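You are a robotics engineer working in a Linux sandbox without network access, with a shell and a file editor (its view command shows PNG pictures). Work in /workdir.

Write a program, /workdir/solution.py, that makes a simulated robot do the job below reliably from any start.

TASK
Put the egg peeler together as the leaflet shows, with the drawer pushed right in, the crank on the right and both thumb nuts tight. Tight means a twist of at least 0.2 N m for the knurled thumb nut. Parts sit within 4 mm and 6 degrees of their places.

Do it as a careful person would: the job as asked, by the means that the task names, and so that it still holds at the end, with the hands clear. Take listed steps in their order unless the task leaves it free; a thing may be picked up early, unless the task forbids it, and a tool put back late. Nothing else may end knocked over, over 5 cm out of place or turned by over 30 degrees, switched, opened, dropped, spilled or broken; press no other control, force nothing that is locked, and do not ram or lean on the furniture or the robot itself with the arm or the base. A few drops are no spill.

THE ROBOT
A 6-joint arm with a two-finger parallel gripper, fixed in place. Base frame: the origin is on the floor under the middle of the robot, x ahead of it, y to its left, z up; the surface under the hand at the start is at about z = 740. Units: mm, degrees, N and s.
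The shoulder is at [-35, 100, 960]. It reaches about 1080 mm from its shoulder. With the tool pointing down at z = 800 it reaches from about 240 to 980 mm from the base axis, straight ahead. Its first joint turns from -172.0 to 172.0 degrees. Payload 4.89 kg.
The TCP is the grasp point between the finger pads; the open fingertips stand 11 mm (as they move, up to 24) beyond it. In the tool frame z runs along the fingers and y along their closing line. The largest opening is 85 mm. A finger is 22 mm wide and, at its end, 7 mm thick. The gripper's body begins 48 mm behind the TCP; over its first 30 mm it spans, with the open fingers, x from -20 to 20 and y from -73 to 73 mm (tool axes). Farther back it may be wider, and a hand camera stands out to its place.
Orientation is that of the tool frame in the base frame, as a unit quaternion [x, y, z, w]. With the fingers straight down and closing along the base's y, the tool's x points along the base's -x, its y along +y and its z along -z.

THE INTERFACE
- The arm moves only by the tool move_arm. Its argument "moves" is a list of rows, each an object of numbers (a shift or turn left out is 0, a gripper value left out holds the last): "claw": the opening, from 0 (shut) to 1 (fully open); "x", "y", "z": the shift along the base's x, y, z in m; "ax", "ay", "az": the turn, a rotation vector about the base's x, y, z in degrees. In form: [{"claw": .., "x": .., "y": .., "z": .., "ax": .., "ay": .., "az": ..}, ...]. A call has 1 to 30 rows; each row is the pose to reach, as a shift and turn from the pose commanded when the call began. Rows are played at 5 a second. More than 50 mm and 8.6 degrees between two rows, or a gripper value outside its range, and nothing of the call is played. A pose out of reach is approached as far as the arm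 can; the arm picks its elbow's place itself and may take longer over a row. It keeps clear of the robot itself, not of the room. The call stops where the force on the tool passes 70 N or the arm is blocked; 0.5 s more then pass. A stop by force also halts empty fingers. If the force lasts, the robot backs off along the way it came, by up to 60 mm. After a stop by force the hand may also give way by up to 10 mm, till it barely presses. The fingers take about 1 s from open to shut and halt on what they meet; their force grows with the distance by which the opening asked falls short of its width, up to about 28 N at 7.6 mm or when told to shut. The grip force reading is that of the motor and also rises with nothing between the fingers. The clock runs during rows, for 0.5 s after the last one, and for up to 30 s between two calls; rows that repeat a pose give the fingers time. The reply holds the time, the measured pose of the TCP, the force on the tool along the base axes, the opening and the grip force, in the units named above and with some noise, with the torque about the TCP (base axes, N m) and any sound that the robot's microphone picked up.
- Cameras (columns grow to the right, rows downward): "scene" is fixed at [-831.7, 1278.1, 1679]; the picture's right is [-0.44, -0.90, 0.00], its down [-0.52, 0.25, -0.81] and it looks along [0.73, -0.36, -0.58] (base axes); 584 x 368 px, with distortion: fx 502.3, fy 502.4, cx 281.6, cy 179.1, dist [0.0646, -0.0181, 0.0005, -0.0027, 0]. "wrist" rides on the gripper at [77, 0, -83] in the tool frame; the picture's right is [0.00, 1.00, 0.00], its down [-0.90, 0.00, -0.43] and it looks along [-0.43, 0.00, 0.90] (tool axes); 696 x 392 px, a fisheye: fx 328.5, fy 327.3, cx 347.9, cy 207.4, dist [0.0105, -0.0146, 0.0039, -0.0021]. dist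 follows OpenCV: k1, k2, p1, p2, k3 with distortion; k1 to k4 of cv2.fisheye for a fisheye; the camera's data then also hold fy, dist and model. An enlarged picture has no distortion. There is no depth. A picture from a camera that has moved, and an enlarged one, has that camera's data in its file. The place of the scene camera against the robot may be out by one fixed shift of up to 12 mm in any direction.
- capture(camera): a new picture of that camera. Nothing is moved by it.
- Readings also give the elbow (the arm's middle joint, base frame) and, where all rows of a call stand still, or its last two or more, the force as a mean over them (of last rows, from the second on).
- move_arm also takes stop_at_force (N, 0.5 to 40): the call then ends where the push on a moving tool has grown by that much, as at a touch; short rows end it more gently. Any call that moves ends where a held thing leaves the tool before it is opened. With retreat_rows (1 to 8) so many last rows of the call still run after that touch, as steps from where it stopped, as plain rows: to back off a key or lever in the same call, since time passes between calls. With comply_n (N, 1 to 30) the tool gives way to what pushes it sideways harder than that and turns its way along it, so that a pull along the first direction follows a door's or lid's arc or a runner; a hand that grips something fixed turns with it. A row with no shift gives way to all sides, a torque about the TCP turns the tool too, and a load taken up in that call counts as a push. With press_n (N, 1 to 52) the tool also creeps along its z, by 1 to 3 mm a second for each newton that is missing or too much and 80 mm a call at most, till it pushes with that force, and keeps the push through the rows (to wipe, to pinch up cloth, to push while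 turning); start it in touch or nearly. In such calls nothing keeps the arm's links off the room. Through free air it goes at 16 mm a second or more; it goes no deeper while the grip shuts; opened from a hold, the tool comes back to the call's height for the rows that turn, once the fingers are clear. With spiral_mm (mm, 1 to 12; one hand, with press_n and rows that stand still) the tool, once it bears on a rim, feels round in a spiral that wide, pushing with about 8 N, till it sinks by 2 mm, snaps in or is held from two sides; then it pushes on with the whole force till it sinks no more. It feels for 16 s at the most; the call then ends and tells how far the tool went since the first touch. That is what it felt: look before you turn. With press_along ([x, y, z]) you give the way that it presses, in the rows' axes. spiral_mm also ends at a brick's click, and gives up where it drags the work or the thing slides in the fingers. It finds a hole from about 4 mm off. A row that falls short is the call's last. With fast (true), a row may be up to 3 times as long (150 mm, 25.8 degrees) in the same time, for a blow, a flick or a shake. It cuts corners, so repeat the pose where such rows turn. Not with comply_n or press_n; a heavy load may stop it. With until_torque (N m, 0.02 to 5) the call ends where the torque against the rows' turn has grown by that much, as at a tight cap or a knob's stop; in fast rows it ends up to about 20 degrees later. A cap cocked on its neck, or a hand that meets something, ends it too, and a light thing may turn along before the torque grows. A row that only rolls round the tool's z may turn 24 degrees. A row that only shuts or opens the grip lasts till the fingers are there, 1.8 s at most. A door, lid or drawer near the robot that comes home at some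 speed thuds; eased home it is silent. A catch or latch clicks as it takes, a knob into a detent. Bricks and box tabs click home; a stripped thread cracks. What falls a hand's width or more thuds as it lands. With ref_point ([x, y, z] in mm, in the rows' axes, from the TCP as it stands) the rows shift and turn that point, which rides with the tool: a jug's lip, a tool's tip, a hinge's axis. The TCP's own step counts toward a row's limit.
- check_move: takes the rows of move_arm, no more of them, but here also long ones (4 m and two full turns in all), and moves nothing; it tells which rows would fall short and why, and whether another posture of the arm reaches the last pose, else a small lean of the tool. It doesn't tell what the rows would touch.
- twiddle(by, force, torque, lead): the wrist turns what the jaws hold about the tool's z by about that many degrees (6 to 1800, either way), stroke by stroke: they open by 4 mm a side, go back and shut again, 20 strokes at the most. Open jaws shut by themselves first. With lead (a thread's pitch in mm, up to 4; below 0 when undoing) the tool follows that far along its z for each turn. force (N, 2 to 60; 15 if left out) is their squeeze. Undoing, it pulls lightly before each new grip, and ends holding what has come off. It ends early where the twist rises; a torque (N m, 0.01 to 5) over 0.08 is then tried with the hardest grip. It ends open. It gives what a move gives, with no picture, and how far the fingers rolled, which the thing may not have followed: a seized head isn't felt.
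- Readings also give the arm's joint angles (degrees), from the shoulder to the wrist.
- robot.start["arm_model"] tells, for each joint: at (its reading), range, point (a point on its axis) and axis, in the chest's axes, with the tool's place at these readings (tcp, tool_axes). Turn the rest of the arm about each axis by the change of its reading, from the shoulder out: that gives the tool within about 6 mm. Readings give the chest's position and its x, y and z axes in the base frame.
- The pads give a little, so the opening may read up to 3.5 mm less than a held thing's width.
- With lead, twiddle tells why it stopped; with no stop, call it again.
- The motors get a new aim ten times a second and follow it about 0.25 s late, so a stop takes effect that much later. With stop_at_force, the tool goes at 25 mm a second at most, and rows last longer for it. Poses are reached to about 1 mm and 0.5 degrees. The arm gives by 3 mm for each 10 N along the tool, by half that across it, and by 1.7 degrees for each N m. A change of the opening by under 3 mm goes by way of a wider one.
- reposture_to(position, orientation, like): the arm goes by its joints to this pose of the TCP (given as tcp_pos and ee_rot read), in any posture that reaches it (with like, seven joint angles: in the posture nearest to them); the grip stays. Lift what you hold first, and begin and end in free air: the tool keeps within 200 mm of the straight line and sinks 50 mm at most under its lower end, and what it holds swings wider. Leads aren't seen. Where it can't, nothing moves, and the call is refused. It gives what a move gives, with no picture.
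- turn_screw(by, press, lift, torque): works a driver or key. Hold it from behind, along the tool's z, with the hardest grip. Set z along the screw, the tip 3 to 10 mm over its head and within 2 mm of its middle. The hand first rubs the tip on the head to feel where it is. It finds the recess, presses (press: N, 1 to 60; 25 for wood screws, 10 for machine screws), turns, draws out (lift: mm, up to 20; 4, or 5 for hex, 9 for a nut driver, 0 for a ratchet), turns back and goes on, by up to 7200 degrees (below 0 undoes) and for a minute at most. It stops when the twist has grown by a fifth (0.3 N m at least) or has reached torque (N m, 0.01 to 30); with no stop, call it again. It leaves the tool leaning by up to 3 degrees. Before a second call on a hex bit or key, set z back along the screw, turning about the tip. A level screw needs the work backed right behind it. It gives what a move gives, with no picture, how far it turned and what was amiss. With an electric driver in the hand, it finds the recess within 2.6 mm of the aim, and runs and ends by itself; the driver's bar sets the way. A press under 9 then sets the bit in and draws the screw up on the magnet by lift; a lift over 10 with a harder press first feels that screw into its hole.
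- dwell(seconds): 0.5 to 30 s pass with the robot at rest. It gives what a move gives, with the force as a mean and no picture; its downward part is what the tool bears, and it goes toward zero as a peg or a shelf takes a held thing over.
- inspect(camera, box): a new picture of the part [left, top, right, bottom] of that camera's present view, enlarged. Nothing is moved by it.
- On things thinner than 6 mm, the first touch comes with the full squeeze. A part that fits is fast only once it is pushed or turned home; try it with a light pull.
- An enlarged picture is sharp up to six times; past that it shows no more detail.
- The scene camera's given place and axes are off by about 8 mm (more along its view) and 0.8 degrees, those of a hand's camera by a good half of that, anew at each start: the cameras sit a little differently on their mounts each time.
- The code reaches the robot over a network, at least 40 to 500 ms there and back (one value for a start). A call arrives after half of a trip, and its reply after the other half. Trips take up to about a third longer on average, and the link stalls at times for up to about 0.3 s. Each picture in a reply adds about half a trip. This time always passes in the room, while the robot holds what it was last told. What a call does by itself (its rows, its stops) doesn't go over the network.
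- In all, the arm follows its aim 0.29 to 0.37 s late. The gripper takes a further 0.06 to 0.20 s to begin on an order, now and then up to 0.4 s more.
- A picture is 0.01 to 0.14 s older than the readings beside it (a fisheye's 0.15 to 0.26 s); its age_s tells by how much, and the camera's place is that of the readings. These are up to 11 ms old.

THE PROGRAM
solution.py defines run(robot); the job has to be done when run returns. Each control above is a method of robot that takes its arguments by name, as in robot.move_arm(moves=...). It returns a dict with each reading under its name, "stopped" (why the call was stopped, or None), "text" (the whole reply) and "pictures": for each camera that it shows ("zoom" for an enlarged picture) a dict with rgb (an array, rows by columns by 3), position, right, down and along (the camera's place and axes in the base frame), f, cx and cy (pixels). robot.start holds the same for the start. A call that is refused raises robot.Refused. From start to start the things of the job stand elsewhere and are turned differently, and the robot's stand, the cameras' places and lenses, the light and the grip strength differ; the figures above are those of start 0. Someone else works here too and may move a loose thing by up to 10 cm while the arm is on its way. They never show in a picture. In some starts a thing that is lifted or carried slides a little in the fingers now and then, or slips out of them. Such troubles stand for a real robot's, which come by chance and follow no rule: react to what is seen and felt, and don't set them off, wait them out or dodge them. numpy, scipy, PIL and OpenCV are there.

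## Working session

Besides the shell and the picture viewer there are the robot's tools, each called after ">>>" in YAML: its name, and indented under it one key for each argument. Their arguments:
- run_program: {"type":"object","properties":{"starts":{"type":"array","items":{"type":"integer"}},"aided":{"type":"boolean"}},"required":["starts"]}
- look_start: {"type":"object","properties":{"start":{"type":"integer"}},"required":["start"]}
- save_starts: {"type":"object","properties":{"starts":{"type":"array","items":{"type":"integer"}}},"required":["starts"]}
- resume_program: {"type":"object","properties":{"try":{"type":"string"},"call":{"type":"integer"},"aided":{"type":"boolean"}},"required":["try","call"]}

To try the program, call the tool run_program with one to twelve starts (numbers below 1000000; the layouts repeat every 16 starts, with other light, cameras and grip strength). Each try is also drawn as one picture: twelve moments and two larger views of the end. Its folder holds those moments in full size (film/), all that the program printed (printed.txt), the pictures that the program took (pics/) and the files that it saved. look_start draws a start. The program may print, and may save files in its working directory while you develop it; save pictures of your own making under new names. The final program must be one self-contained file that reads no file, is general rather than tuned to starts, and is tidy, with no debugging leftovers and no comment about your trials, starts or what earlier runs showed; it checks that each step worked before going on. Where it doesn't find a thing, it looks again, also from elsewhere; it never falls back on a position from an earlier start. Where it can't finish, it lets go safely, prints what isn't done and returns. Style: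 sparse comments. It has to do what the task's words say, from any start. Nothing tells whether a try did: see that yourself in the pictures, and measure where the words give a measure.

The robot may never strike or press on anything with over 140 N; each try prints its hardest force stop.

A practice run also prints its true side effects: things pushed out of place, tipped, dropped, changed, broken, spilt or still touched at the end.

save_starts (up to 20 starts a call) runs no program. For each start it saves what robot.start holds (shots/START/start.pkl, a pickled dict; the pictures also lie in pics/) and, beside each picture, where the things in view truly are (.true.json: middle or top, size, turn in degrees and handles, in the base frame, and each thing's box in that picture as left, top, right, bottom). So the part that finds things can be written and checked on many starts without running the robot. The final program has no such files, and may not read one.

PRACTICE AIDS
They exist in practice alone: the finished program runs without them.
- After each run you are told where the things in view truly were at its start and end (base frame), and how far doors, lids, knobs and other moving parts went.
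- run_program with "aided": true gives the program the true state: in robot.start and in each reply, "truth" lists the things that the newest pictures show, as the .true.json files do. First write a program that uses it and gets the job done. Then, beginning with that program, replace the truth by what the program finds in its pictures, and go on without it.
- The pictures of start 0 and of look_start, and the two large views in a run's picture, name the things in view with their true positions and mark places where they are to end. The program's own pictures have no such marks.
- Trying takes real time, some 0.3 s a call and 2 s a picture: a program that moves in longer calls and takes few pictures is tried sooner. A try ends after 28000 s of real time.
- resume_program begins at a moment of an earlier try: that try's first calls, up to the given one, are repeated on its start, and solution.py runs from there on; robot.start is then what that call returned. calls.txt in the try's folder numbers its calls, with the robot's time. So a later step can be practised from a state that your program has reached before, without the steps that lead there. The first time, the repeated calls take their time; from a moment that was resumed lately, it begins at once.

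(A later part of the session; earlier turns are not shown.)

>>> run_program:
  starts: [104,105,106,107,108,109]
  aided: true

```text
start 104: the program ran to its end; ended at 786 s after 289 calls; force stops 0; side effects: none; picture: runs/020_start104/film.png
truly, at the start (base frame, mm): egg peeler frame middle [733.0, 422.0, 817.0], turned 9.0 degrees; shell drawer middle [452.0, 462.0, 757.0], turned -90.0 degrees; rubber roller middle [613.0, 703.0, 761.0], turned -19.0 degrees; rubber roller middle [592.0, 643.0, 761.0], turned -19.0 degrees; feed spiral with crank middle [566.0, 850.0, 752.0], turned 8.0 degrees; bearing bar middle [457.0, 299.0, 748.0], turned 127.0 degrees; bearing bar middle [602.0, -15.0, 748.0], turned -76.0 degrees; copper spray pipe middle [581.0, 135.0, 790.0], turned -1.0 degrees; water funnel middle [594.0, 266.0, 773.0], turned 7.0 degrees; splash guard middle [580.0, 43.0, 783.0], turned -1.0 degrees; knurled thumb nut middle [744.0, 277.0, 747.0], turned 57.0 degrees; knurled thumb nut middle [867.0, 246.0, 747.0], turned -117.0 degrees; drying stand middle [581.0, 90.0, 752.0], turned -91.0 degrees; funnel block middle [680.0, 200.0, 750.0], turned -90.0 degrees
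truly, at the end (base frame, mm): egg peeler frame middle [708.0, 446.0, 817.0], turned -81.0 degrees; shell drawer middle [697.0, 446.0, 765.0], turned -81.0 degrees; rubber roller middle [613.0, 703.0, 761.0], turned -19.0 degrees; rubber roller middle [592.0, 643.0, 761.0], turned -19.0 degrees; feed spiral with crank middle [566.0, 850.0, 752.0], turned 8.0 degrees; bearing bar middle [691.0, 556.0, 873.0], turned 99.0 degrees; bearing bar middle [725.0, 335.0, 873.0], turned -81.0 degrees; copper spray pipe middle [581.0, 131.0, 790.0], turned -1.0 degrees; water funnel middle [802.0, 216.0, 773.0], turned -122.0 degrees; splash guard middle [669.0, 439.0, 873.0], turned -81.0 degrees; knurled thumb nut middle [744.0, 277.0, 747.0], turned 57.0 degrees; knurled thumb nut middle [867.0, 246.0, 747.0], turned -117.0 degrees; drying stand middle [581.0, 91.0, 752.0], turned -91.0 degrees; funnel block middle [679.0, 212.0, 750.0], turned -89.0 degrees
dropped ['splash guard'] failed ['spray pipe']

start 105: the program ran to its end; ended at 1514 s after 578 calls; force stops 0; side effects: none; picture: runs/020_start105/film.png
truly, at the start (base frame, mm): egg peeler frame middle [315.0, 767.0, 817.0], turned -58.0 degrees; shell drawer middle [178.0, 632.0, 757.0], turned -51.0 degrees; rubber roller middle [64.0, 884.0, 761.0], turned 51.0 degrees; rubber roller middle [114.0, 844.0, 761.0], turned 51.0 degrees; feed spiral with crank middle [-57.0, 949.0, 752.0], turned 62.0 degrees; bearing bar middle [340.0, 447.0, 748.0], turned -40.0 degrees; bearing bar middle [411.0, 416.0, 748.0], turned -52.0 degrees; copper spray pipe middle [559.0, 477.0, 790.0], turned 42.0 degrees; water funnel middle [452.0, 639.0, 773.0], turned -26.0 degrees; splash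 guard middle [621.0, 409.0, 783.0], turned 42.0 degrees; knurled thumb nut middle [353.0, 544.0, 747.0], turned -125.0 degrees; knurled thumb nut middle [416.0, 532.0, 747.0], turned -80.0 degrees; roller rest middle [89.0, 864.0, 749.0], turned -39.0 degrees
truly, at the end (base frame, mm): egg peeler frame middle [287.0, 751.0, 817.0], turned -50.0 degrees; shell drawer middle [125.0, 669.0, 757.0], turned -52.0 degrees; rubber roller middle [64.0, 884.0, 761.0], turned 51.0 degrees; rubber roller middle [114.0, 844.0, 761.0], turned 51.0 degrees; feed spiral with crank middle [-57.0, 949.0, 752.0], turned 62.0 degrees; bearing bar middle [358.0, 665.0, 873.0], turned -50.0 degrees; bearing bar middle [215.0, 838.0, 873.0], turned -50.0 degrees; copper spray pipe middle [286.0, 752.0, 910.0], turned 130.0 degrees; water funnel middle [286.0, 752.0, 971.0], turned -44.0 degrees; splash guard middle [256.0, 726.0, 873.0], turned 130.0 degrees; knurled thumb nut middle [351.0, 541.0, 747.0], turned -130.0 degrees; knurled thumb nut middle [416.0, 532.0, 747.0], turned -80.0 degrees
dropped ['funnel', 'left bar', 'splash guard', 'spray pipe'] failed ['drawer']

start 106: the program ran to its end; ended at 1268 s after 420 calls; force stops 0; side effects: none; picture: runs/020_start106/film.png
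truly, at the start (base frame, mm): egg peeler frame middle [450.0, 803.0, 817.0], turned -134.0 degrees; shell drawer middle [287.0, 645.0, 757.0], turned -47.0 degrees; rubber roller middle [73.0, 793.0, 761.0], turned 70.0 degrees; rubber roller middle [133.0, 770.0, 761.0], turned 70.0 degrees; feed spiral with crank middle [15.0, 941.0, 752.0], turned 57.0 degrees; bearing bar middle [245.0, 519.0, 748.0], turned 35.0 degrees; bearing bar middle [733.0, 385.0, 748.0], turned -63.0 degrees; copper spray pipe middle [603.0, 501.0, 790.0], turned 46.0 degrees; water funnel middle [563.0, 700.0, 773.0], turned 52.0 degrees; splash guard middle [669.0, 437.0, 783.0], turned 46.0 degrees; knurled thumb nut middle [490.0, 605.0, 747.0], turned 179.0 degrees; knurled thumb nut middle [458.0, 642.0, 747.0], turned 59.0 degrees
truly, at the end (base frame, mm): egg peeler frame middle [476.0, 732.0, 817.0], turned -66.0 degrees; shell drawer middle [466.0, 727.0, 765.0], turned -66.0 degrees; rubber roller middle [73.0, 793.0, 761.0], turned 70.0 degrees; rubber roller middle [133.0, 770.0, 761.0], turned 70.0 degrees; feed spiral with crank middle [15.0, 941.0, 752.0], turned 57.0 degrees; bearing bar middle [521.0, 630.0, 873.0], turned -66.0 degrees; bearing bar middle [430.0, 834.0, 873.0], turned -67.0 degrees; copper spray pipe middle [548.0, 556.0, 805.0], turned 42.0 degrees; water funnel middle [433.0, 547.0, 762.0], turned 86.0 degrees; splash guard middle [439.0, 717.0, 873.0], turned -66.0 degrees; knurled thumb nut middle [424.0, 461.0, 747.0], turned 153.0 degrees; knurled thumb nut middle [171.0, 607.0, 747.0], turned 30.0 degrees; funnel block middle [552.0, 551.0, 750.0], turned -45.0 degrees; drying stand middle [634.0, 460.0, 752.0], turned -42.0 degrees
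dropped ['left bar', 'splash guard', 'spray pipe'] failed ['spray pipe']

start 107: the program ran to its end; ended at 887 s after 311 calls; force stops 0; side effects: none; picture: runs/020_start107/film.png
truly, at the start (base frame, mm): egg peeler frame middle [424.0, 782.0, 817.0], turned 4.0 degrees; shell drawer middle [270.0, 556.0, 757.0], turned 134.0 degrees; rubber roller middle [60.0, 788.0, 761.0], turned 42.0 degrees; rubber roller middle [103.0, 740.0, 761.0], turned 42.0 degrees; feed spiral with crank middle [58.0, 945.0, 752.0], turned 42.0 degrees; bearing bar middle [349.0, 426.0, 748.0], turned -47.0 degrees; bearing bar middle [389.0, 377.0, 748.0], turned -44.0 degrees; copper spray pipe middle [563.0, 464.0, 790.0], turned 49.0 degrees; water funnel middle [667.0, 301.0, 773.0], turned -65.0 degrees; splash guard middle [633.0, 404.0, 783.0], turned 49.0 degrees; knurled thumb nut middle [483.0, 521.0, 747.0], turned -101.0 degrees; knurled thumb nut middle [506.0, 627.0, 747.0], turned -12.0 degrees
truly, at the end (base frame, mm): egg peeler frame middle [400.0, 751.0, 817.0], turned -41.0 degrees; shell drawer middle [392.0, 743.0, 765.0], turned -41.0 degrees; rubber roller middle [60.0, 788.0, 761.0], turned 42.0 degrees; rubber roller middle [103.0, 740.0, 761.0], turned 42.0 degrees; feed spiral with crank middle [58.0, 945.0, 752.0], turned 42.0 degrees; bearing bar middle [316.0, 824.0, 873.0], turned -41.0 degrees; bearing bar middle [484.0, 676.0, 873.0], turned -41.0 degrees; copper spray pipe middle [576.0, 580.0, 749.0], turned 61.0 degrees; water funnel middle [667.0, 301.0, 773.0], turned -65.0 degrees; splash guard middle [374.0, 720.0, 873.0], turned 139.0 degrees; knurled thumb nut middle [483.0, 521.0, 747.0],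 turned -101.0 degrees; knurled thumb nut middle [504.0, 628.0, 747.0], turned -10.0 degrees; funnel block middle [582.0, 571.0, 750.0], turned -39.0 degrees; drying stand middle [598.0, 434.0, 752.0], turned -41.0 degrees
dropped ['left bar', 'splash guard', 'spray pipe'] failed ['spray pipe']

start 108: the program ran to its end; ended at 1100 s after 379 calls; force stops 0; side effects: none; picture: runs/020_start108/film.png
truly, at the start (base frame, mm): egg peeler frame middle [281.0, 754.0, 817.0], turned -44.0 degrees; shell drawer middle [227.0, 522.0, 757.0], turned -51.0 degrees; rubber roller middle [61.0, 860.0, 761.0], turned 46.0 degrees; rubber roller middle [107.0, 815.0, 761.0], turned 46.0 degrees; feed spiral with crank middle [-17.0, 965.0, 752.0], turned 69.0 degrees; bearing bar middle [297.0, 399.0, 748.0], turned 134.0 degrees; bearing bar middle [348.0, 389.0, 748.0], turned 140.0 degrees; copper spray pipe middle [455.0, 422.0, 790.0], turned 47.0 degrees; water funnel middle [516.0, 660.0, 773.0], turned 160.0 degrees; splash guard middle [523.0, 359.0, 783.0], turned 47.0 degrees; knurled thumb nut middle [346.0, 587.0, 747.0], turned -96.0 degrees; knurled thumb nut middle [446.0, 490.0, 747.0], turned 108.0 degrees; roller rest middle [84.0, 837.0, 749.0], turned -44.0 degrees
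truly, at the end (base frame, mm): egg peeler frame middle [281.0, 754.0, 817.0], turned -44.0 degrees; shell drawer middle [273.0, 746.0, 765.0], turned -44.0 degrees; rubber roller middle [61.0, 860.0, 761.0], turned 46.0 degrees; rubber roller middle [107.0, 815.0, 761.0], turned 46.0 degrees; feed spiral with crank middle [-17.0, 965.0, 752.0], turned 69.0 degrees; bearing bar middle [201.0, 832.0, 873.0], turned 136.0 degrees; bearing bar middle [361.0, 675.0, 873.0], turned 136.0 degrees; copper spray pipe middle [281.0, 754.0, 910.0], turned 136.0 degrees; water funnel middle [281.0, 754.0, 971.0], turned 171.0 degrees; splash guard middle [253.0, 725.0, 873.0], turned 136.0 degrees; knurled thumb nut middle [346.0, 587.0, 747.0], turned -96.0 degrees; knurled thumb nut middle [446.0, 490.0, 747.0], turned 108.0 degrees
dropped ['funnel', 'splash guard', 'spray pipe'] failed []

start 109: the program ran to its end; ended at 2048 s after 523 calls; force stops 0; side effects: none; picture: runs/020_start109/film.png
truly, at the start (base frame, mm): egg peeler frame middle [273.0, 675.0, 817.0], turned -36.0 degrees; shell drawer middle [161.0, 514.0, 757.0], turned -45.0 degrees; rubber roller middle [78.0, 877.0, 761.0], turned 44.0 degrees; rubber roller middle [123.0, 831.0, 761.0], turned 44.0 degrees; feed spiral with crank middle [-4.0, 930.0, 752.0], turned 40.0 degrees; bearing bar middle [276.0, 383.0, 748.0], turned -95.0 degrees; bearing bar middle [366.0, 309.0, 748.0], turned -26.0 degrees; copper spray pipe middle [495.0, 321.0, 790.0], turned 48.0 degrees; water funnel middle [370.0, 494.0, 773.0], turned 97.0 degrees; splash guard middle [563.0, 259.0, 783.0], turned 48.0 degrees; knurled thumb nut middle [482.0, 623.0, 747.0], turned 165.0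 degrees; knurled thumb nut middle [528.0, 596.0, 747.0], turned 128.0 degrees; roller rest middle [101.0, 854.0, 749.0], turned -46.0 degrees
truly, at the end (base frame, mm): egg peeler frame middle [273.0, 675.0, 817.0], turned -36.0 degrees; shell drawer middle [266.0, 666.0, 765.0], turned -36.0 degrees; feed spiral with crank middle [465.0, 760.0, 752.0], turned 150.0 degrees; copper spray pipe middle [533.0, 289.0, 790.0], turned 47.0 degrees; water funnel middle [370.0, 494.0, 773.0], turned 97.0 degrees; splash guard middle [629.0, 183.0, 742.0], turned 47.0 degrees; knurled thumb nut middle [482.0, 623.0, 747.0], turned 165.0 degrees; knurled thumb nut middle [528.0, 596.0, 747.0], turned 128.0 degrees; drying stand middle [562.0, 262.0, 752.0], turned -43.0 degrees; funnel block middle [481.0, 481.0, 750.0], turned -45.0 degrees; blue tea mug middle [856.0, 502.0, 780.0], turned 75.0 degrees
```

```bash
cd /workdir; ls; wc -l src/*.py x/*.py; ls runs | tail -20; for s in 104 105; do echo == $s; grep -E "DROPPED|TROUBLE|FAILED|CRASH|seek close|aside|take" runs/020_start$s/log.txt | cut -c1-220; done
```

```text
__pycache__
cal.pkl
dev.py
dim2.py
dim3.py
dimfit.py
e1.py
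e10.py
e11.py
e12.py
e13.py
e14.py
e15.py
e16.py
e17.py
e2.py
e3.py
e4.py
e5.py
e6.py
e7.py
e8.py
e9.py
e_.py
ed.py
frame6.npy
geo.py
he6.npy
lay.py
lg.py
lint.py
m.py
mfit.py
mk.sh
mks.sh
mount6.npy
pics
pm.py
runs
s_.py
shots
solution.py
src
src_015
src_all.py
start0
t1.py
t10.py
t11.py
t12.py
t13.py
t14.py
t15.py
t16.py
t17.py
t18.py
t19.py
t2.py
t20.py
t21.py
t3.py
t4.py
t5.py
t6.py
t7.py
t8.py
t9.py
v
x
xlib.py
   103 src/a_base.py
   270 src/b_shapes.py
   181 src/c_vision.py
   340 src/d_find.py
   216 src/e_arm.py
   273 src/f_bench.py
   148 src/g_grips.py
   112 src/h_plan.py
   207 src/i_hand.py
   331 src/j_job.py
    71 x/collect.py
    60 x/devlog.py
    62 x/drops.py
    36 x/land.py
    68 x/slips.py
    25 x/spin.py
  2503 total
018_start80
018_start85
018_start86
018_start87
018_start89
018_start90
019_start100
019_start101
019_start102
019_start103
019_start96
019_start97
019_start98
019_start99
020_start104
020_start105
020_start106
020_start107
020_start108
020_start109
== 104
  54  149.4 take shell drawer 0.20 0 [89.65  0.03 -0.01] [98.63 -0.    0.  ]
  79  205.6 take bearing bar 0.44 0 [36.75  0.01 -0.  ] [ 8.63 -0.   -0.  ]
 101  247.9 take bearing bar 2.38 16 [13.02 16.    0.  ] [ 8.63 16.   -0.  ]
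 125  296.7 take splash guard 0.08 0 [-1.05  0.   -0.01] [98.63 -0.    0.  ]
 133  315.0 DROPPED splash guard 7 [603.5 190.2 994.9]
 133  315.0 TROUBLE it slipped out of the fingers 
 169  407.4 seek close splash guard <0.74 n827> 0.30 [576.06 213.86 753.08] [-0.37 -0.93 -0.03] #16
 178  456.9 seek close water funnel <0.79 n671> 0.39 [523.33 319.86 762.35] [-0.62  0.57  0.54] #20
 178  456.9 aside water funnel 3.35 -16 52.60 41.30 16.00 [0. 0. 1.] [801.87 215.92 739.23]
 204  550.2 seek close water funnel <0.95 n603> 0.47 [802.24 215.91 773.49] [-0.  0.  1.] #26
 204  550.2 take splash guard 5.62 0.00 [-22.2    6.27   1.99] [-81.38   0.    85.  ]
 227  635.4 take spray pipe 0.11 0 [88.89  0.01  0.02] [ 8.62 -0.   -0.  ]
 229  640.6 TROUBLE the spray pipe is not where it was 
 256  685.1 take spray pipe 0.11 0 [88.63  0.    0.02] [ 8.62 -0.   -0.  ]
 258  711.0 TROUBLE the spray pipe is not where it was 
 285  755.0 take spray pipe 0.11 0 [88.95  0.02 -0.  ] [ 8.66 -0.   -0.  ]
 287  778.4 TROUBLE the spray pipe is not where it was 
 287  778.4 FAILED spray pipe
== 105
  31   52.9 aside shell drawer inf
  31   52.9 aside water funnel 0.36 0 52.60 0.02 0.00 [0. 0. 1.] [570.51 666.07 744.32]
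  83  221.3 take shell drawer 0.20 0 [128.66   0.02  -0.07] [130.88   0.     0.  ]
  85  225.0 TROUBLE the shell drawer is not where it was 
 112  269.4 take shell drawer 0.20 0 [128.25   0.06  -0.1 ] [130.91   0.     0.  ]
 136  343.0 TROUBLE the shell drawer does not go in 
 173  409.4 take shell drawer 0.20 0 [128.27   0.06  -0.03] [130.7   0.    0. ]
 197  482.5 TROUBLE the shell drawer does not go in 
 197  482.5 FAILED drawer
 208  507.8 take bearing bar 0.43 0 [37.51 -0.    0.01] [40.7 -0.   0. ]
 216  525.7 DROPPED bearing bar 3 [388.6 453.3 954.3]
 216  525.7 TROUBLE it slipped out of the fingers 
 252  617.8 seek close bearing bar <0.91 n910> 0.39 [411.22 416.13 753.08] [ 0. -0.  1.] #20
 252  617.8 take bearing bar 0.43 0 [37.43 -0.    0.  ] [40.06 -0.    0.  ]
 282  703.9 take bearing bar 0.42 0 [50.04 -0.01 -0.02] [40.06 -0.    0.  ]
 312  756.7 take splash guard 0.08 0 [42.14 -0.   -0.03] [130.06   0.     0.  ]
 320  774.5 DROPPED splash guard 11 [ 324.2  654.2 1007.8]
 320  774.5 TROUBLE it slipped out of the fingers 
 356  866.5 seek close splash guard <0.77 n675> 0.27 [328.02 607.9  839.43] [-0.78 -0.62 -0.  ] #35
 356  866.5 take splash guard 3.80 -20 [ 79.86  63.26 -44.6 ] [129.91 -20.     0.  ]
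 381  948.3 take spray pipe 0.10 0 [-47.42  -0.02   0.03] [39.91 -0.    0.  ]
 388  964.6 DROPPED spray pipe 8 [556.  478.5 879.7]
 388  964.6 TROUBLE it slipped out of the fingers 
 424 1059.3 seek close spray pipe <0.86 n1156> 0.79 [556.13 478.08 795.75] [ 0. -0.  1.] #45
 424 1059.3 take spray pipe 0.10 0 [-47.44  -0.     0.  ] [39.92 -0.    0.  ]
 450 1142.3 take water funnel 0.01 0 [45.    0.01 -0.  ] [69.92 -0.    0.  ]
 458 1161.7 DROPPED water funnel 4 [ 533.7  661.3 1049.6]
 458 1161.7 TROUBLE it slipped out of the fingers 
 494 1258.2 seek close water funnel <0.75 n703> 0.38 [606.31 668.26 767.51] [0.83 0.   0.55] #55
 494 1258.2 take water funnel 2.37 45 [ 10.81 -10.41  12.69] [69.91 45.    0.  ]
 521 1352.2 TROUBLE the water funnel does not sit in its place 
 557 1444.7 seek close water funnel <0.94 n646> 0.47 [288.8  756.05 975.72] [0.05 0.04 1.  ] #64
 557 1444.7 take water funnel 0.11 0 [66.95 -2.91  1.68] [69.94 -0.    0.  ]
```

```bash
cd /workdir; cat src/j_job.py
```

```text
# ---------------------------------------------------------------- the leaflet's steps

BAR_TOP, NUT_LOOSE, FUNNEL_SEAT = WALL_TOP + 16, STUD_TOP - 8.8, WALL_TOP + 73.5
BAR_PLAY, TIGHT, ATTEMPTS = 0.6, 0.3, 7


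def on_its_way(shape, T, home):
    """Whether a part at T is at home, or only has to be pushed or screwed there."""
    if shape is DRAWER:
        home = pose(y=np.clip(T[1, 3], -115, 0)) @ home
    if shape is NUT:
        home = raised(home, np.clip(T[2, 3] - BAR_TOP, 0, 7))
    return min(deviation(shape, T @ symmetry, home) for symmetry in SYMMETRIES[shape]) < 4


class Job:
    def __init__(self, robot):
        self.arm = Arm(robot)
        self.bench = Bench(self.arm)
        self.hand = Hand(self.bench)

    def way_aside(self, part, frames=()):
        return Transfer(self.bench, part, self.bench.free_places(part, frames or [self.bench.F]), 40)

    def put_aside(self, transfer, limit=12.0):
        """Moves a part to a free place, unless that costs more than the limit; returns whether it did."""
        part = transfer.part
        note('aside', part.shape.name, transfer.cost, *([] if transfer.cost > limit else [transfer.grip.pitch, transfer.grip.width, lean(transfer.source @ transfer.grip.T), lean(transfer.target @ transfer.grip.T), transfer.target[:3, 2], transfer.target[:3, 3]]))  #dev
        if transfer.cost > limit:
            return False
        self.hand.pick(transfer)
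        self.hand.set_down(transfer.target)
        if part.fallen and not self.bench.examine(part, part.T, 80, self.bench.things(part)):
            raise Trouble(f'the {part.shape.name} is not where it was put')
        return True

    def turn_frame(self, path):
        """Turns the frame along the start of the path, with the open fingers astride a panel like a spanner."""
        arm, bench, sense = self.arm, self.bench, path[0][0]
        frames = [bench.F] + [F for _, F in itertools.takewhile(lambda step: step[0] == sense, path[:10])]
        points, options = bench.obstacles(FRAME), []
        for side, yaw in itertools.product((-1, 1), (90, -90)):
            slack, tight = (tool((0, side * 63, 90), yaw - sense * angle) for angle in (30, 14))
            first, room, count = arm.unwound(frames[0] @ slack)[3], 25.0, 0
            for F in frames:
                poses = F @ slack, F @ tight, raised(F @ slack, 60)
                room = min(room, clearance(F @ slack, MAX_GAP, points, bench.table))
                if room < 2 or not all(arm.reaches(T) and abs(arm.unwound(T)[3] - first) < 150 for T in poses):
                    break
                count += 1
                options.append((count + 0.1 * room + 0.5 * (side * yaw > 0), count, slack, tight))
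        options = [option for option in options if option[1] > 1]
        if not options:
            raise Trouble('the frame cannot be turned')
        _, count, slack, tight = max(options, key=lambda option: option[0])
        note('turn', sense, count - 1, len(path), tool_angles(slack), slack[:3, 3])  #dev
        arm.travel(raised(bench.F @ slack, 60), self.hand.cruise(), gap=MAX_GAP)
        if arm.move(bench.F @ slack, step=5, stop_at_force=6):
            raise Trouble('the fingers met the frame')
        arm.go(*(F @ tight for F in frames[:count]), step=8, turn=2.5)
        end = frames[count - 1]
        arm.go(end @ slack, turn=4)
        arm.go(raised(end @ slack, 60), step=15)
        if not bench.follow_frame(end):
            raise Trouble('the frame is not where it was turned to')

    def make_room(self):
        for _ in range(16):
            plan = FramePlan(self.bench)
            note('plan', plan.cost, [int(s) for s, _ in plan.path], [p.shape.name for p in plan.aside])  #dev
            if plan.aside and not plan.aside[0].stubborn:
                if not self.put_aside(self.way_aside(plan.aside[0], [self.bench.F, *(F for _, F in plan.path)])):
                    plan.aside[0].stubborn = 30.0
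            elif plan.path:
                self.turn_frame(plan.path)
            else:
                return

    def clear_about(self, transfer, plan):
        """Puts aside a part that is in the way of the transfer; returns whether there was one."""
        bench, part = self.bench, transfer.part
        loose, options = bench.loose, []
        for other in loose:
            if other is not part and norm(other.centre - part.centre) < 250:
                bench.loose = [p for p in loose if p is not other]
                options.append((plan(part).cost + 5 * (other.shape in (PIPE, GUARD, FUNNEL)), other))
        bench.loose = loose
        cost, other = min(options, key=lambda option: option[0], default=(np.inf, None))
        return cost < transfer.cost - 3 and self.put_aside(self.way_aside(other))

    def take(self, shape, seats, lift, grips=None):
        """Picks up the handiest part of that shape; seats are (pose in the frame, cost). Returns the seat."""
        bench = self.bench
        targets = [(bench.F @ seat, cost) for seat, cost in seats]

        def by_table(part):
            return part.fallen and (shape in (DRAWER, NUT) or shape is BAR and lean(part.T) > 45)

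        def plan(part):
            return self.way_aside(part) if by_table(part) else Transfer(bench, part, targets, lift, grips)
        for moves in range(6):
            transfer = min(map(plan, bench.of(shape)), key=lambda t: t.cost + 5 * by_table(t.part))
            part = transfer.part
            if by_table(part):
                if self.put_aside(transfer, 15) or self.clear_about(transfer, plan) or self.put_aside(transfer, 40):
                    continue
                break
            if transfer.cost > (8 if part.fallen else 4) and moves < (3 if part.fallen else 1):
                if part.fallen and self.clear_about(transfer, plan):
                    continue
                if shape in MOVING_COST and self.put_aside(self.way_aside(part), min(transfer.cost - 2.5, 15)):
                    continue
            note('take', shape.name, transfer.cost, *([] if transfer.cost == np.inf else [transfer.grip.pitch, tool_angles(transfer.source @ transfer.grip.T), tool_angles(transfer.target @ transfer.grip.T)]))  #dev
            if transfer.cost > (60 if part.fallen else 1000):
                break
            self.hand.pick(transfer)
            return inv(bench.F) @ transfer.target
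        raise Trouble(f'the {shape.name} is out of reach')

    def insert(self, seat, entry, tip=(0, 0, 0), tolerance=0.15):
        for _ in range(3):
            self.hand.present(seat, entry + 70)
            if self.hand.lower(self.bench.F @ seat, entry, tip, tolerance):
                return
        raise Trouble(f'the {self.hand.held.shape.name} does not go in')

    def drawer(self, home):
        self.make_room()
        arm, bench, hand = self.arm, self.bench, self.hand
        seat = self.take(DRAWER, [(pose(0, -130, 3) @ home, 0)], 60)

        def at(y, z):
            return bench.F @ pose(0, y, FLOOR + z) @ inv(hand.held.T)
        points, gap = bench.obstacles(), hand.held.grip.width + RELEASE_PLAY
        for height in (3.3, 4.5, 2.2):
            hand.present(seat, 110)
            y = next((y for y in range(-40, -90, -2) if clearance(at(y, 0), gap, points, 0) > 4), -62)
            arm.go(arm.within_reach(at(-134, 110)), at(-134, 60), rest=0)
            stopped = arm.move(at(-134, height), step=5, stop_at_force=5) or arm.move(at(y, height), step=4, stop_at_force=5)
            note('drawer in', y, bool(stopped), untwist(inv(bench.F) @ arm.T @ hand.held.T), arm.force)  #dev
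            if (inv(bench.F) @ arm.T @ hand.held.T)[1, 3] > y - 12:
                break
            arm.go(raised(at(-134, 0), arm.aim[2, 3] - at(0, 0)[2, 3]), step=10)
        else:
            raise Trouble('the shell drawer does not go in')
        arm.move(raised(arm.aim, -height - 1), step=1, stop_at_force=2)
        hand.held = None
        arm.grip(gap)
        arm.move(raised(arm.aim, 30), step=10, stop_at_force=6)
        arm.go(bench.F @ pose(0, -25) @ inv(bench.F) @ raised(arm.aim, 20))
        return pose(0, y - 12, FLOOR)

    def push_drawer(self, left):
        arm, y = self.arm, left[1, 3]

        def pusher(y, z=0):
            return self.bench.F @ tool((0, y - 92, 8 + z), 90, 10) @ pose(z=-tip_length(0))
        arm.travel(pusher(y - 12, 60), self.hand.cruise(), gap=0)
        if arm.move(pusher(y - 12), step=5, stop_at_force=5):
            raise Trouble('the fingers met something before the drawer')
        for force in (5, 7, 9):
            if (inv(pusher(0)) @ arm.T)[0, 3] > 6:
                arm.move(pusher(-5), step=4, stop_at_force=force + 1, rest=0)
            arm.move(pusher(4), step=0.8, stop_at_force=force)
            note('drawer pushed', untwist(inv(pusher(0)) @ arm.T), arm.force)  #dev
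            short = (inv(pusher(0)) @ arm.T)[0, 3]
            if short < 1.5:
                break
        arm.go(self.bench.F @ pose(0, -15) @ inv(self.bench.F) @ arm.aim, step=15)
        arm.go(arm.within_reach(self.bench.F @ pose(0, -15, 70) @ inv(self.bench.F) @ arm.aim), step=15)
        if short > 3:
            raise Trouble('the shell drawer does not go right in')

    def roller(self, home):
        seats = [(raised(home, dz) @ flip, 0.05 * dz) for dz in (0, 14, 17, 20, 23) for flip in FLIPS]
        seat = self.take(ROLLER, seats, 70)
        self.insert(seat, WALL_TOP + 3.8 - seat[2, 3])
        self.hand.let_go()
        return home

    def spiral(self, home):
        seat = self.take(SPIRAL, [(home @ pose(roll=roll), 0) for roll in range(-120, 121, 10)], 50)
        self.insert(seat, WALL_TOP - SPIRAL_SLOT)
        self.hand.let_go()
        return home

    def bar(self, home):
        """Both bars go against the same side of their posts, which keeps their holes as far apart as the pipe's legs."""
        seat = self.take(BAR, [(pose(-BAR_PLAY) @ home @ flip, 0) for flip in FLIPS], 50)
        self.insert(seat, STUD_TOP - WALL_TOP, apply(inv(seat), seat[:3, 3] - POST_Y * Y), 0.2)
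        self.hand.nudge(3.5 * X, 3)
        note('nudged', untwist(inv(self.bench.F) @ self.arm.T @ self.hand.held.T @ inv(seat))[:3], self.arm.force)  #dev
        self.hand.let_go()
        return home

    def nut(self, home):
        loose = raised(home, NUT_LOOSE - BAR_TOP)
        seat = self.take(NUT, [(loose @ turn, 0) for turn in ALL_ROUND], 30, GRIPS[NUT][:1])
        self.insert(seat, STUD_TOP - NUT_LOOSE, tolerance=1.0)
        self.hand.let_go()
        return loose

    def tighten(self, left):
        arm, bench, grip = self.arm, self.bench, GRIPS[NUT][0]
        level, gap = np.clip(left[2, 3], BAR_TOP, NUT_LOOSE), grip.width + RELEASE_PLAY
        nut = Part(NUT, bench.F @ pose(np.sign(left[0, 3]) * POST_X, -POST_Y, level))
        transfer = Transfer(bench, nut, [(nut.T @ turn, 0) for turn in ALL_ROUND], 30, [grip])
        if transfer.cost == np.inf:
            raise Trouble('the thumb nut is out of reach')
        start = transfer.target @ grip.T
        self.hand.travel(raised(start, 30), gap=gap)
        if arm.move(start, step=4, stop_at_force=5):
            raise Trouble('the fingers met the thumb nut')
        for _ in range(6):
            reply = arm.call('twiddle', by=1800, torque=TIGHT, lead=1.0, force=20)
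            arm.lose_aim()
            note('twiddle', untwist(inv(start) @ arm.T)[:3], lean(arm.T), reply['text'].split('chest axes')[1][50:])  #dev
            if reply['stopped']:
                break
            level = max(BAR_TOP, level - reply['fingers rolled'] / 400)
            arm.go(raised(start, level - (inv(bench.F) @ nut.T)[2, 3]), gap=gap, free=True)
        arm.grip(gap + RELEASE_PLAY)
        arm.go(arm.within_reach(raised(arm.aim, 50)), step=20)
        if 'torque asked for' not in (reply['stopped'] or ''):
            raise Trouble(f'the thumb nut is not tight: {reply["stopped"]}')

    def guard(self, home):
        """A guard held across its height is only started in its slots, tilted to keep the wrist off the table."""
        starts = [(raised(home, dz) @ pose(roll=-5), 0.1 * dz - 1.5) for dz in (18, 20, 22)]
        seat = self.take(GUARD, [(T @ flip, cost) for T, cost in [(home, 0), *starts] for flip in FLIPS], 80)
        self.insert(seat, WALL_TOP - seat[2, 3])
        self.hand.let_go()
        return home

    def pipe(self, home):
        seat = self.take(PIPE, [(home @ flip, 0) for flip in FLIPS], 50)
        self.insert(seat, BAR_TOP - WALL_TOP, tolerance=0.12)
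        short = (inv(self.bench.F @ home) @ self.arm.T @ self.hand.held.T)[2, 3]
        if short > 2:
            self.hand.nudge(-(short + 4) * Z, 15)
        self.hand.let_go()
        return home

    def funnel(self, home):
        """The pipe may lean in its holes; it is stood upright by the funnel."""
        off = apply(dict(self.bench.fitted)[PIPE], HUB_TOP * Z)[1]
        seat = self.take(FUNNEL, [(pose(y=off) @ home @ turn, 0) for turn in ALL_ROUND], 35)
        self.insert(seat, WALL_TOP + HUB_TOP - FUNNEL_SEAT, tolerance=1.0)
        if abs(off) > 1.5:
            self.hand.nudge(-off * Y, 4)
        self.hand.let_go()
        return home

    def withdraw(self):
        """Puts back what is held, or notes where it was lost, and takes the empty hand up."""
        arm, hand = self.arm, self.hand
        arm.lose_aim()
        if hand.held and hand.pinches(hand.held.grip.width):
            hand.set_down(hand.held.part.T)
        elif hand.held:
            self.bench.astray.append(Part(hand.held.shape, arm.T @ hand.held.T, True))
            hand.held = None
        if arm.reading['finger_force'] > 5 and arm.gap > 1.5:
            arm.grip(arm.gap + RELEASE_PLAY)
        arm.move(arm.within_reach(arm.aim @ pose(z=-70)), step=15, stop_at_force=15)
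        if lean(arm.aim) > STEEP:
            hand.travel(upright(raised(arm.aim, max(0.0, hand.cruise() - arm.aim[2, 3]))))

    def steps(self):
        """Each step's name, part, seat, and the ways to place the part and to finish."""
        return [('drawer', DRAWER, pose(0, 0.2, FLOOR), self.drawer, self.push_drawer),
                ('front roller', ROLLER, pose(0, -ROLLER_Y, ROLLER_SLOT + 3.8), self.roller),
                ('back roller', ROLLER, pose(0, ROLLER_Y, ROLLER_SLOT + 3.8), self.roller),
                ('feed spiral', SPIRAL, pose(0, SPIRAL_Y, SPIRAL_SLOT + 3.5, roll=90), self.spiral),
                ('left bar', BAR, pose(BAR_PLAY - POST_X, 0, WALL_TOP, 90), self.bar),
                ('right bar', BAR, pose(BAR_PLAY + POST_X, 0, WALL_TOP, 90), self.bar),
                ('left nut', NUT, pose(-POST_X, -POST_Y, BAR_TOP), self.nut, self.tighten),
                ('right nut', NUT, pose(POST_X, -POST_Y, BAR_TOP), self.nut, self.tighten),
                ('splash guard', GUARD, pose(0, GUARD_Y, GUARD_SEAT), self.guard),
                ('spray pipe', PIPE, pose(BAR_PLAY, 0, WALL_TOP), self.pipe),
                ('funnel', FUNNEL, pose(BAR_PLAY, 0, FUNNEL_SEAT), self.funnel)]

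    def persist(self, name, shape, home, place, finish=None):
        """Does a step; after any trouble it looks anew and goes on from what it finds. Returns whether it worked."""
        bench, left = self.bench, None
        for attempt in range(ATTEMPTS):
            try:
                if attempt:
                    self.withdraw()
                if not bench.calibrated:
                    bench.survey(set(bench.missing))
                elif attempt or not bench.of(shape):
                    bench.survey({shape})
                note('STEP', name)  #dev
                for part in bench.of(shape):
                    if on_its_way(shape, inv(bench.F) @ part.T, home):
                        bench.loose.remove(part)
                        left = inv(bench.F) @ part.T
                if left is None or not bench.lost(shape):
                    left = None
                    if not bench.of(shape):
                        print(f'{name}: the part is not to be seen')
                        return False
                    left = place(home)
                if finish:
                    finish(left)
                seat = self.hand.confirm(shape, home)
                bench.book(shape, seat if shape is PIPE else home)
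                return True
            except (Trouble, ValueError, cv2.error) as trouble:
                note('TROUBLE', trouble, '' if isinstance(trouble, Trouble) else traceback.format_exc())  #dev
                print(f'{name}: {trouble}')
                if left is not None and not any(part.shape is shape for part in bench.astray):
                    bench.astray.append(Part(shape, bench.F @ left, True))
        return False


def run(robot):
    job = Job(robot)
    steps = job.steps()
    while steps and job.persist(*steps[0]):
        steps.pop(0)
    for _ in range(3):
        try:
            job.withdraw()
            break
        except Trouble as trouble:
            print(trouble)
    print('Not done: ' + ', '.join(step[0] for step in steps) if steps else 'The egg peeler is put together.')
```

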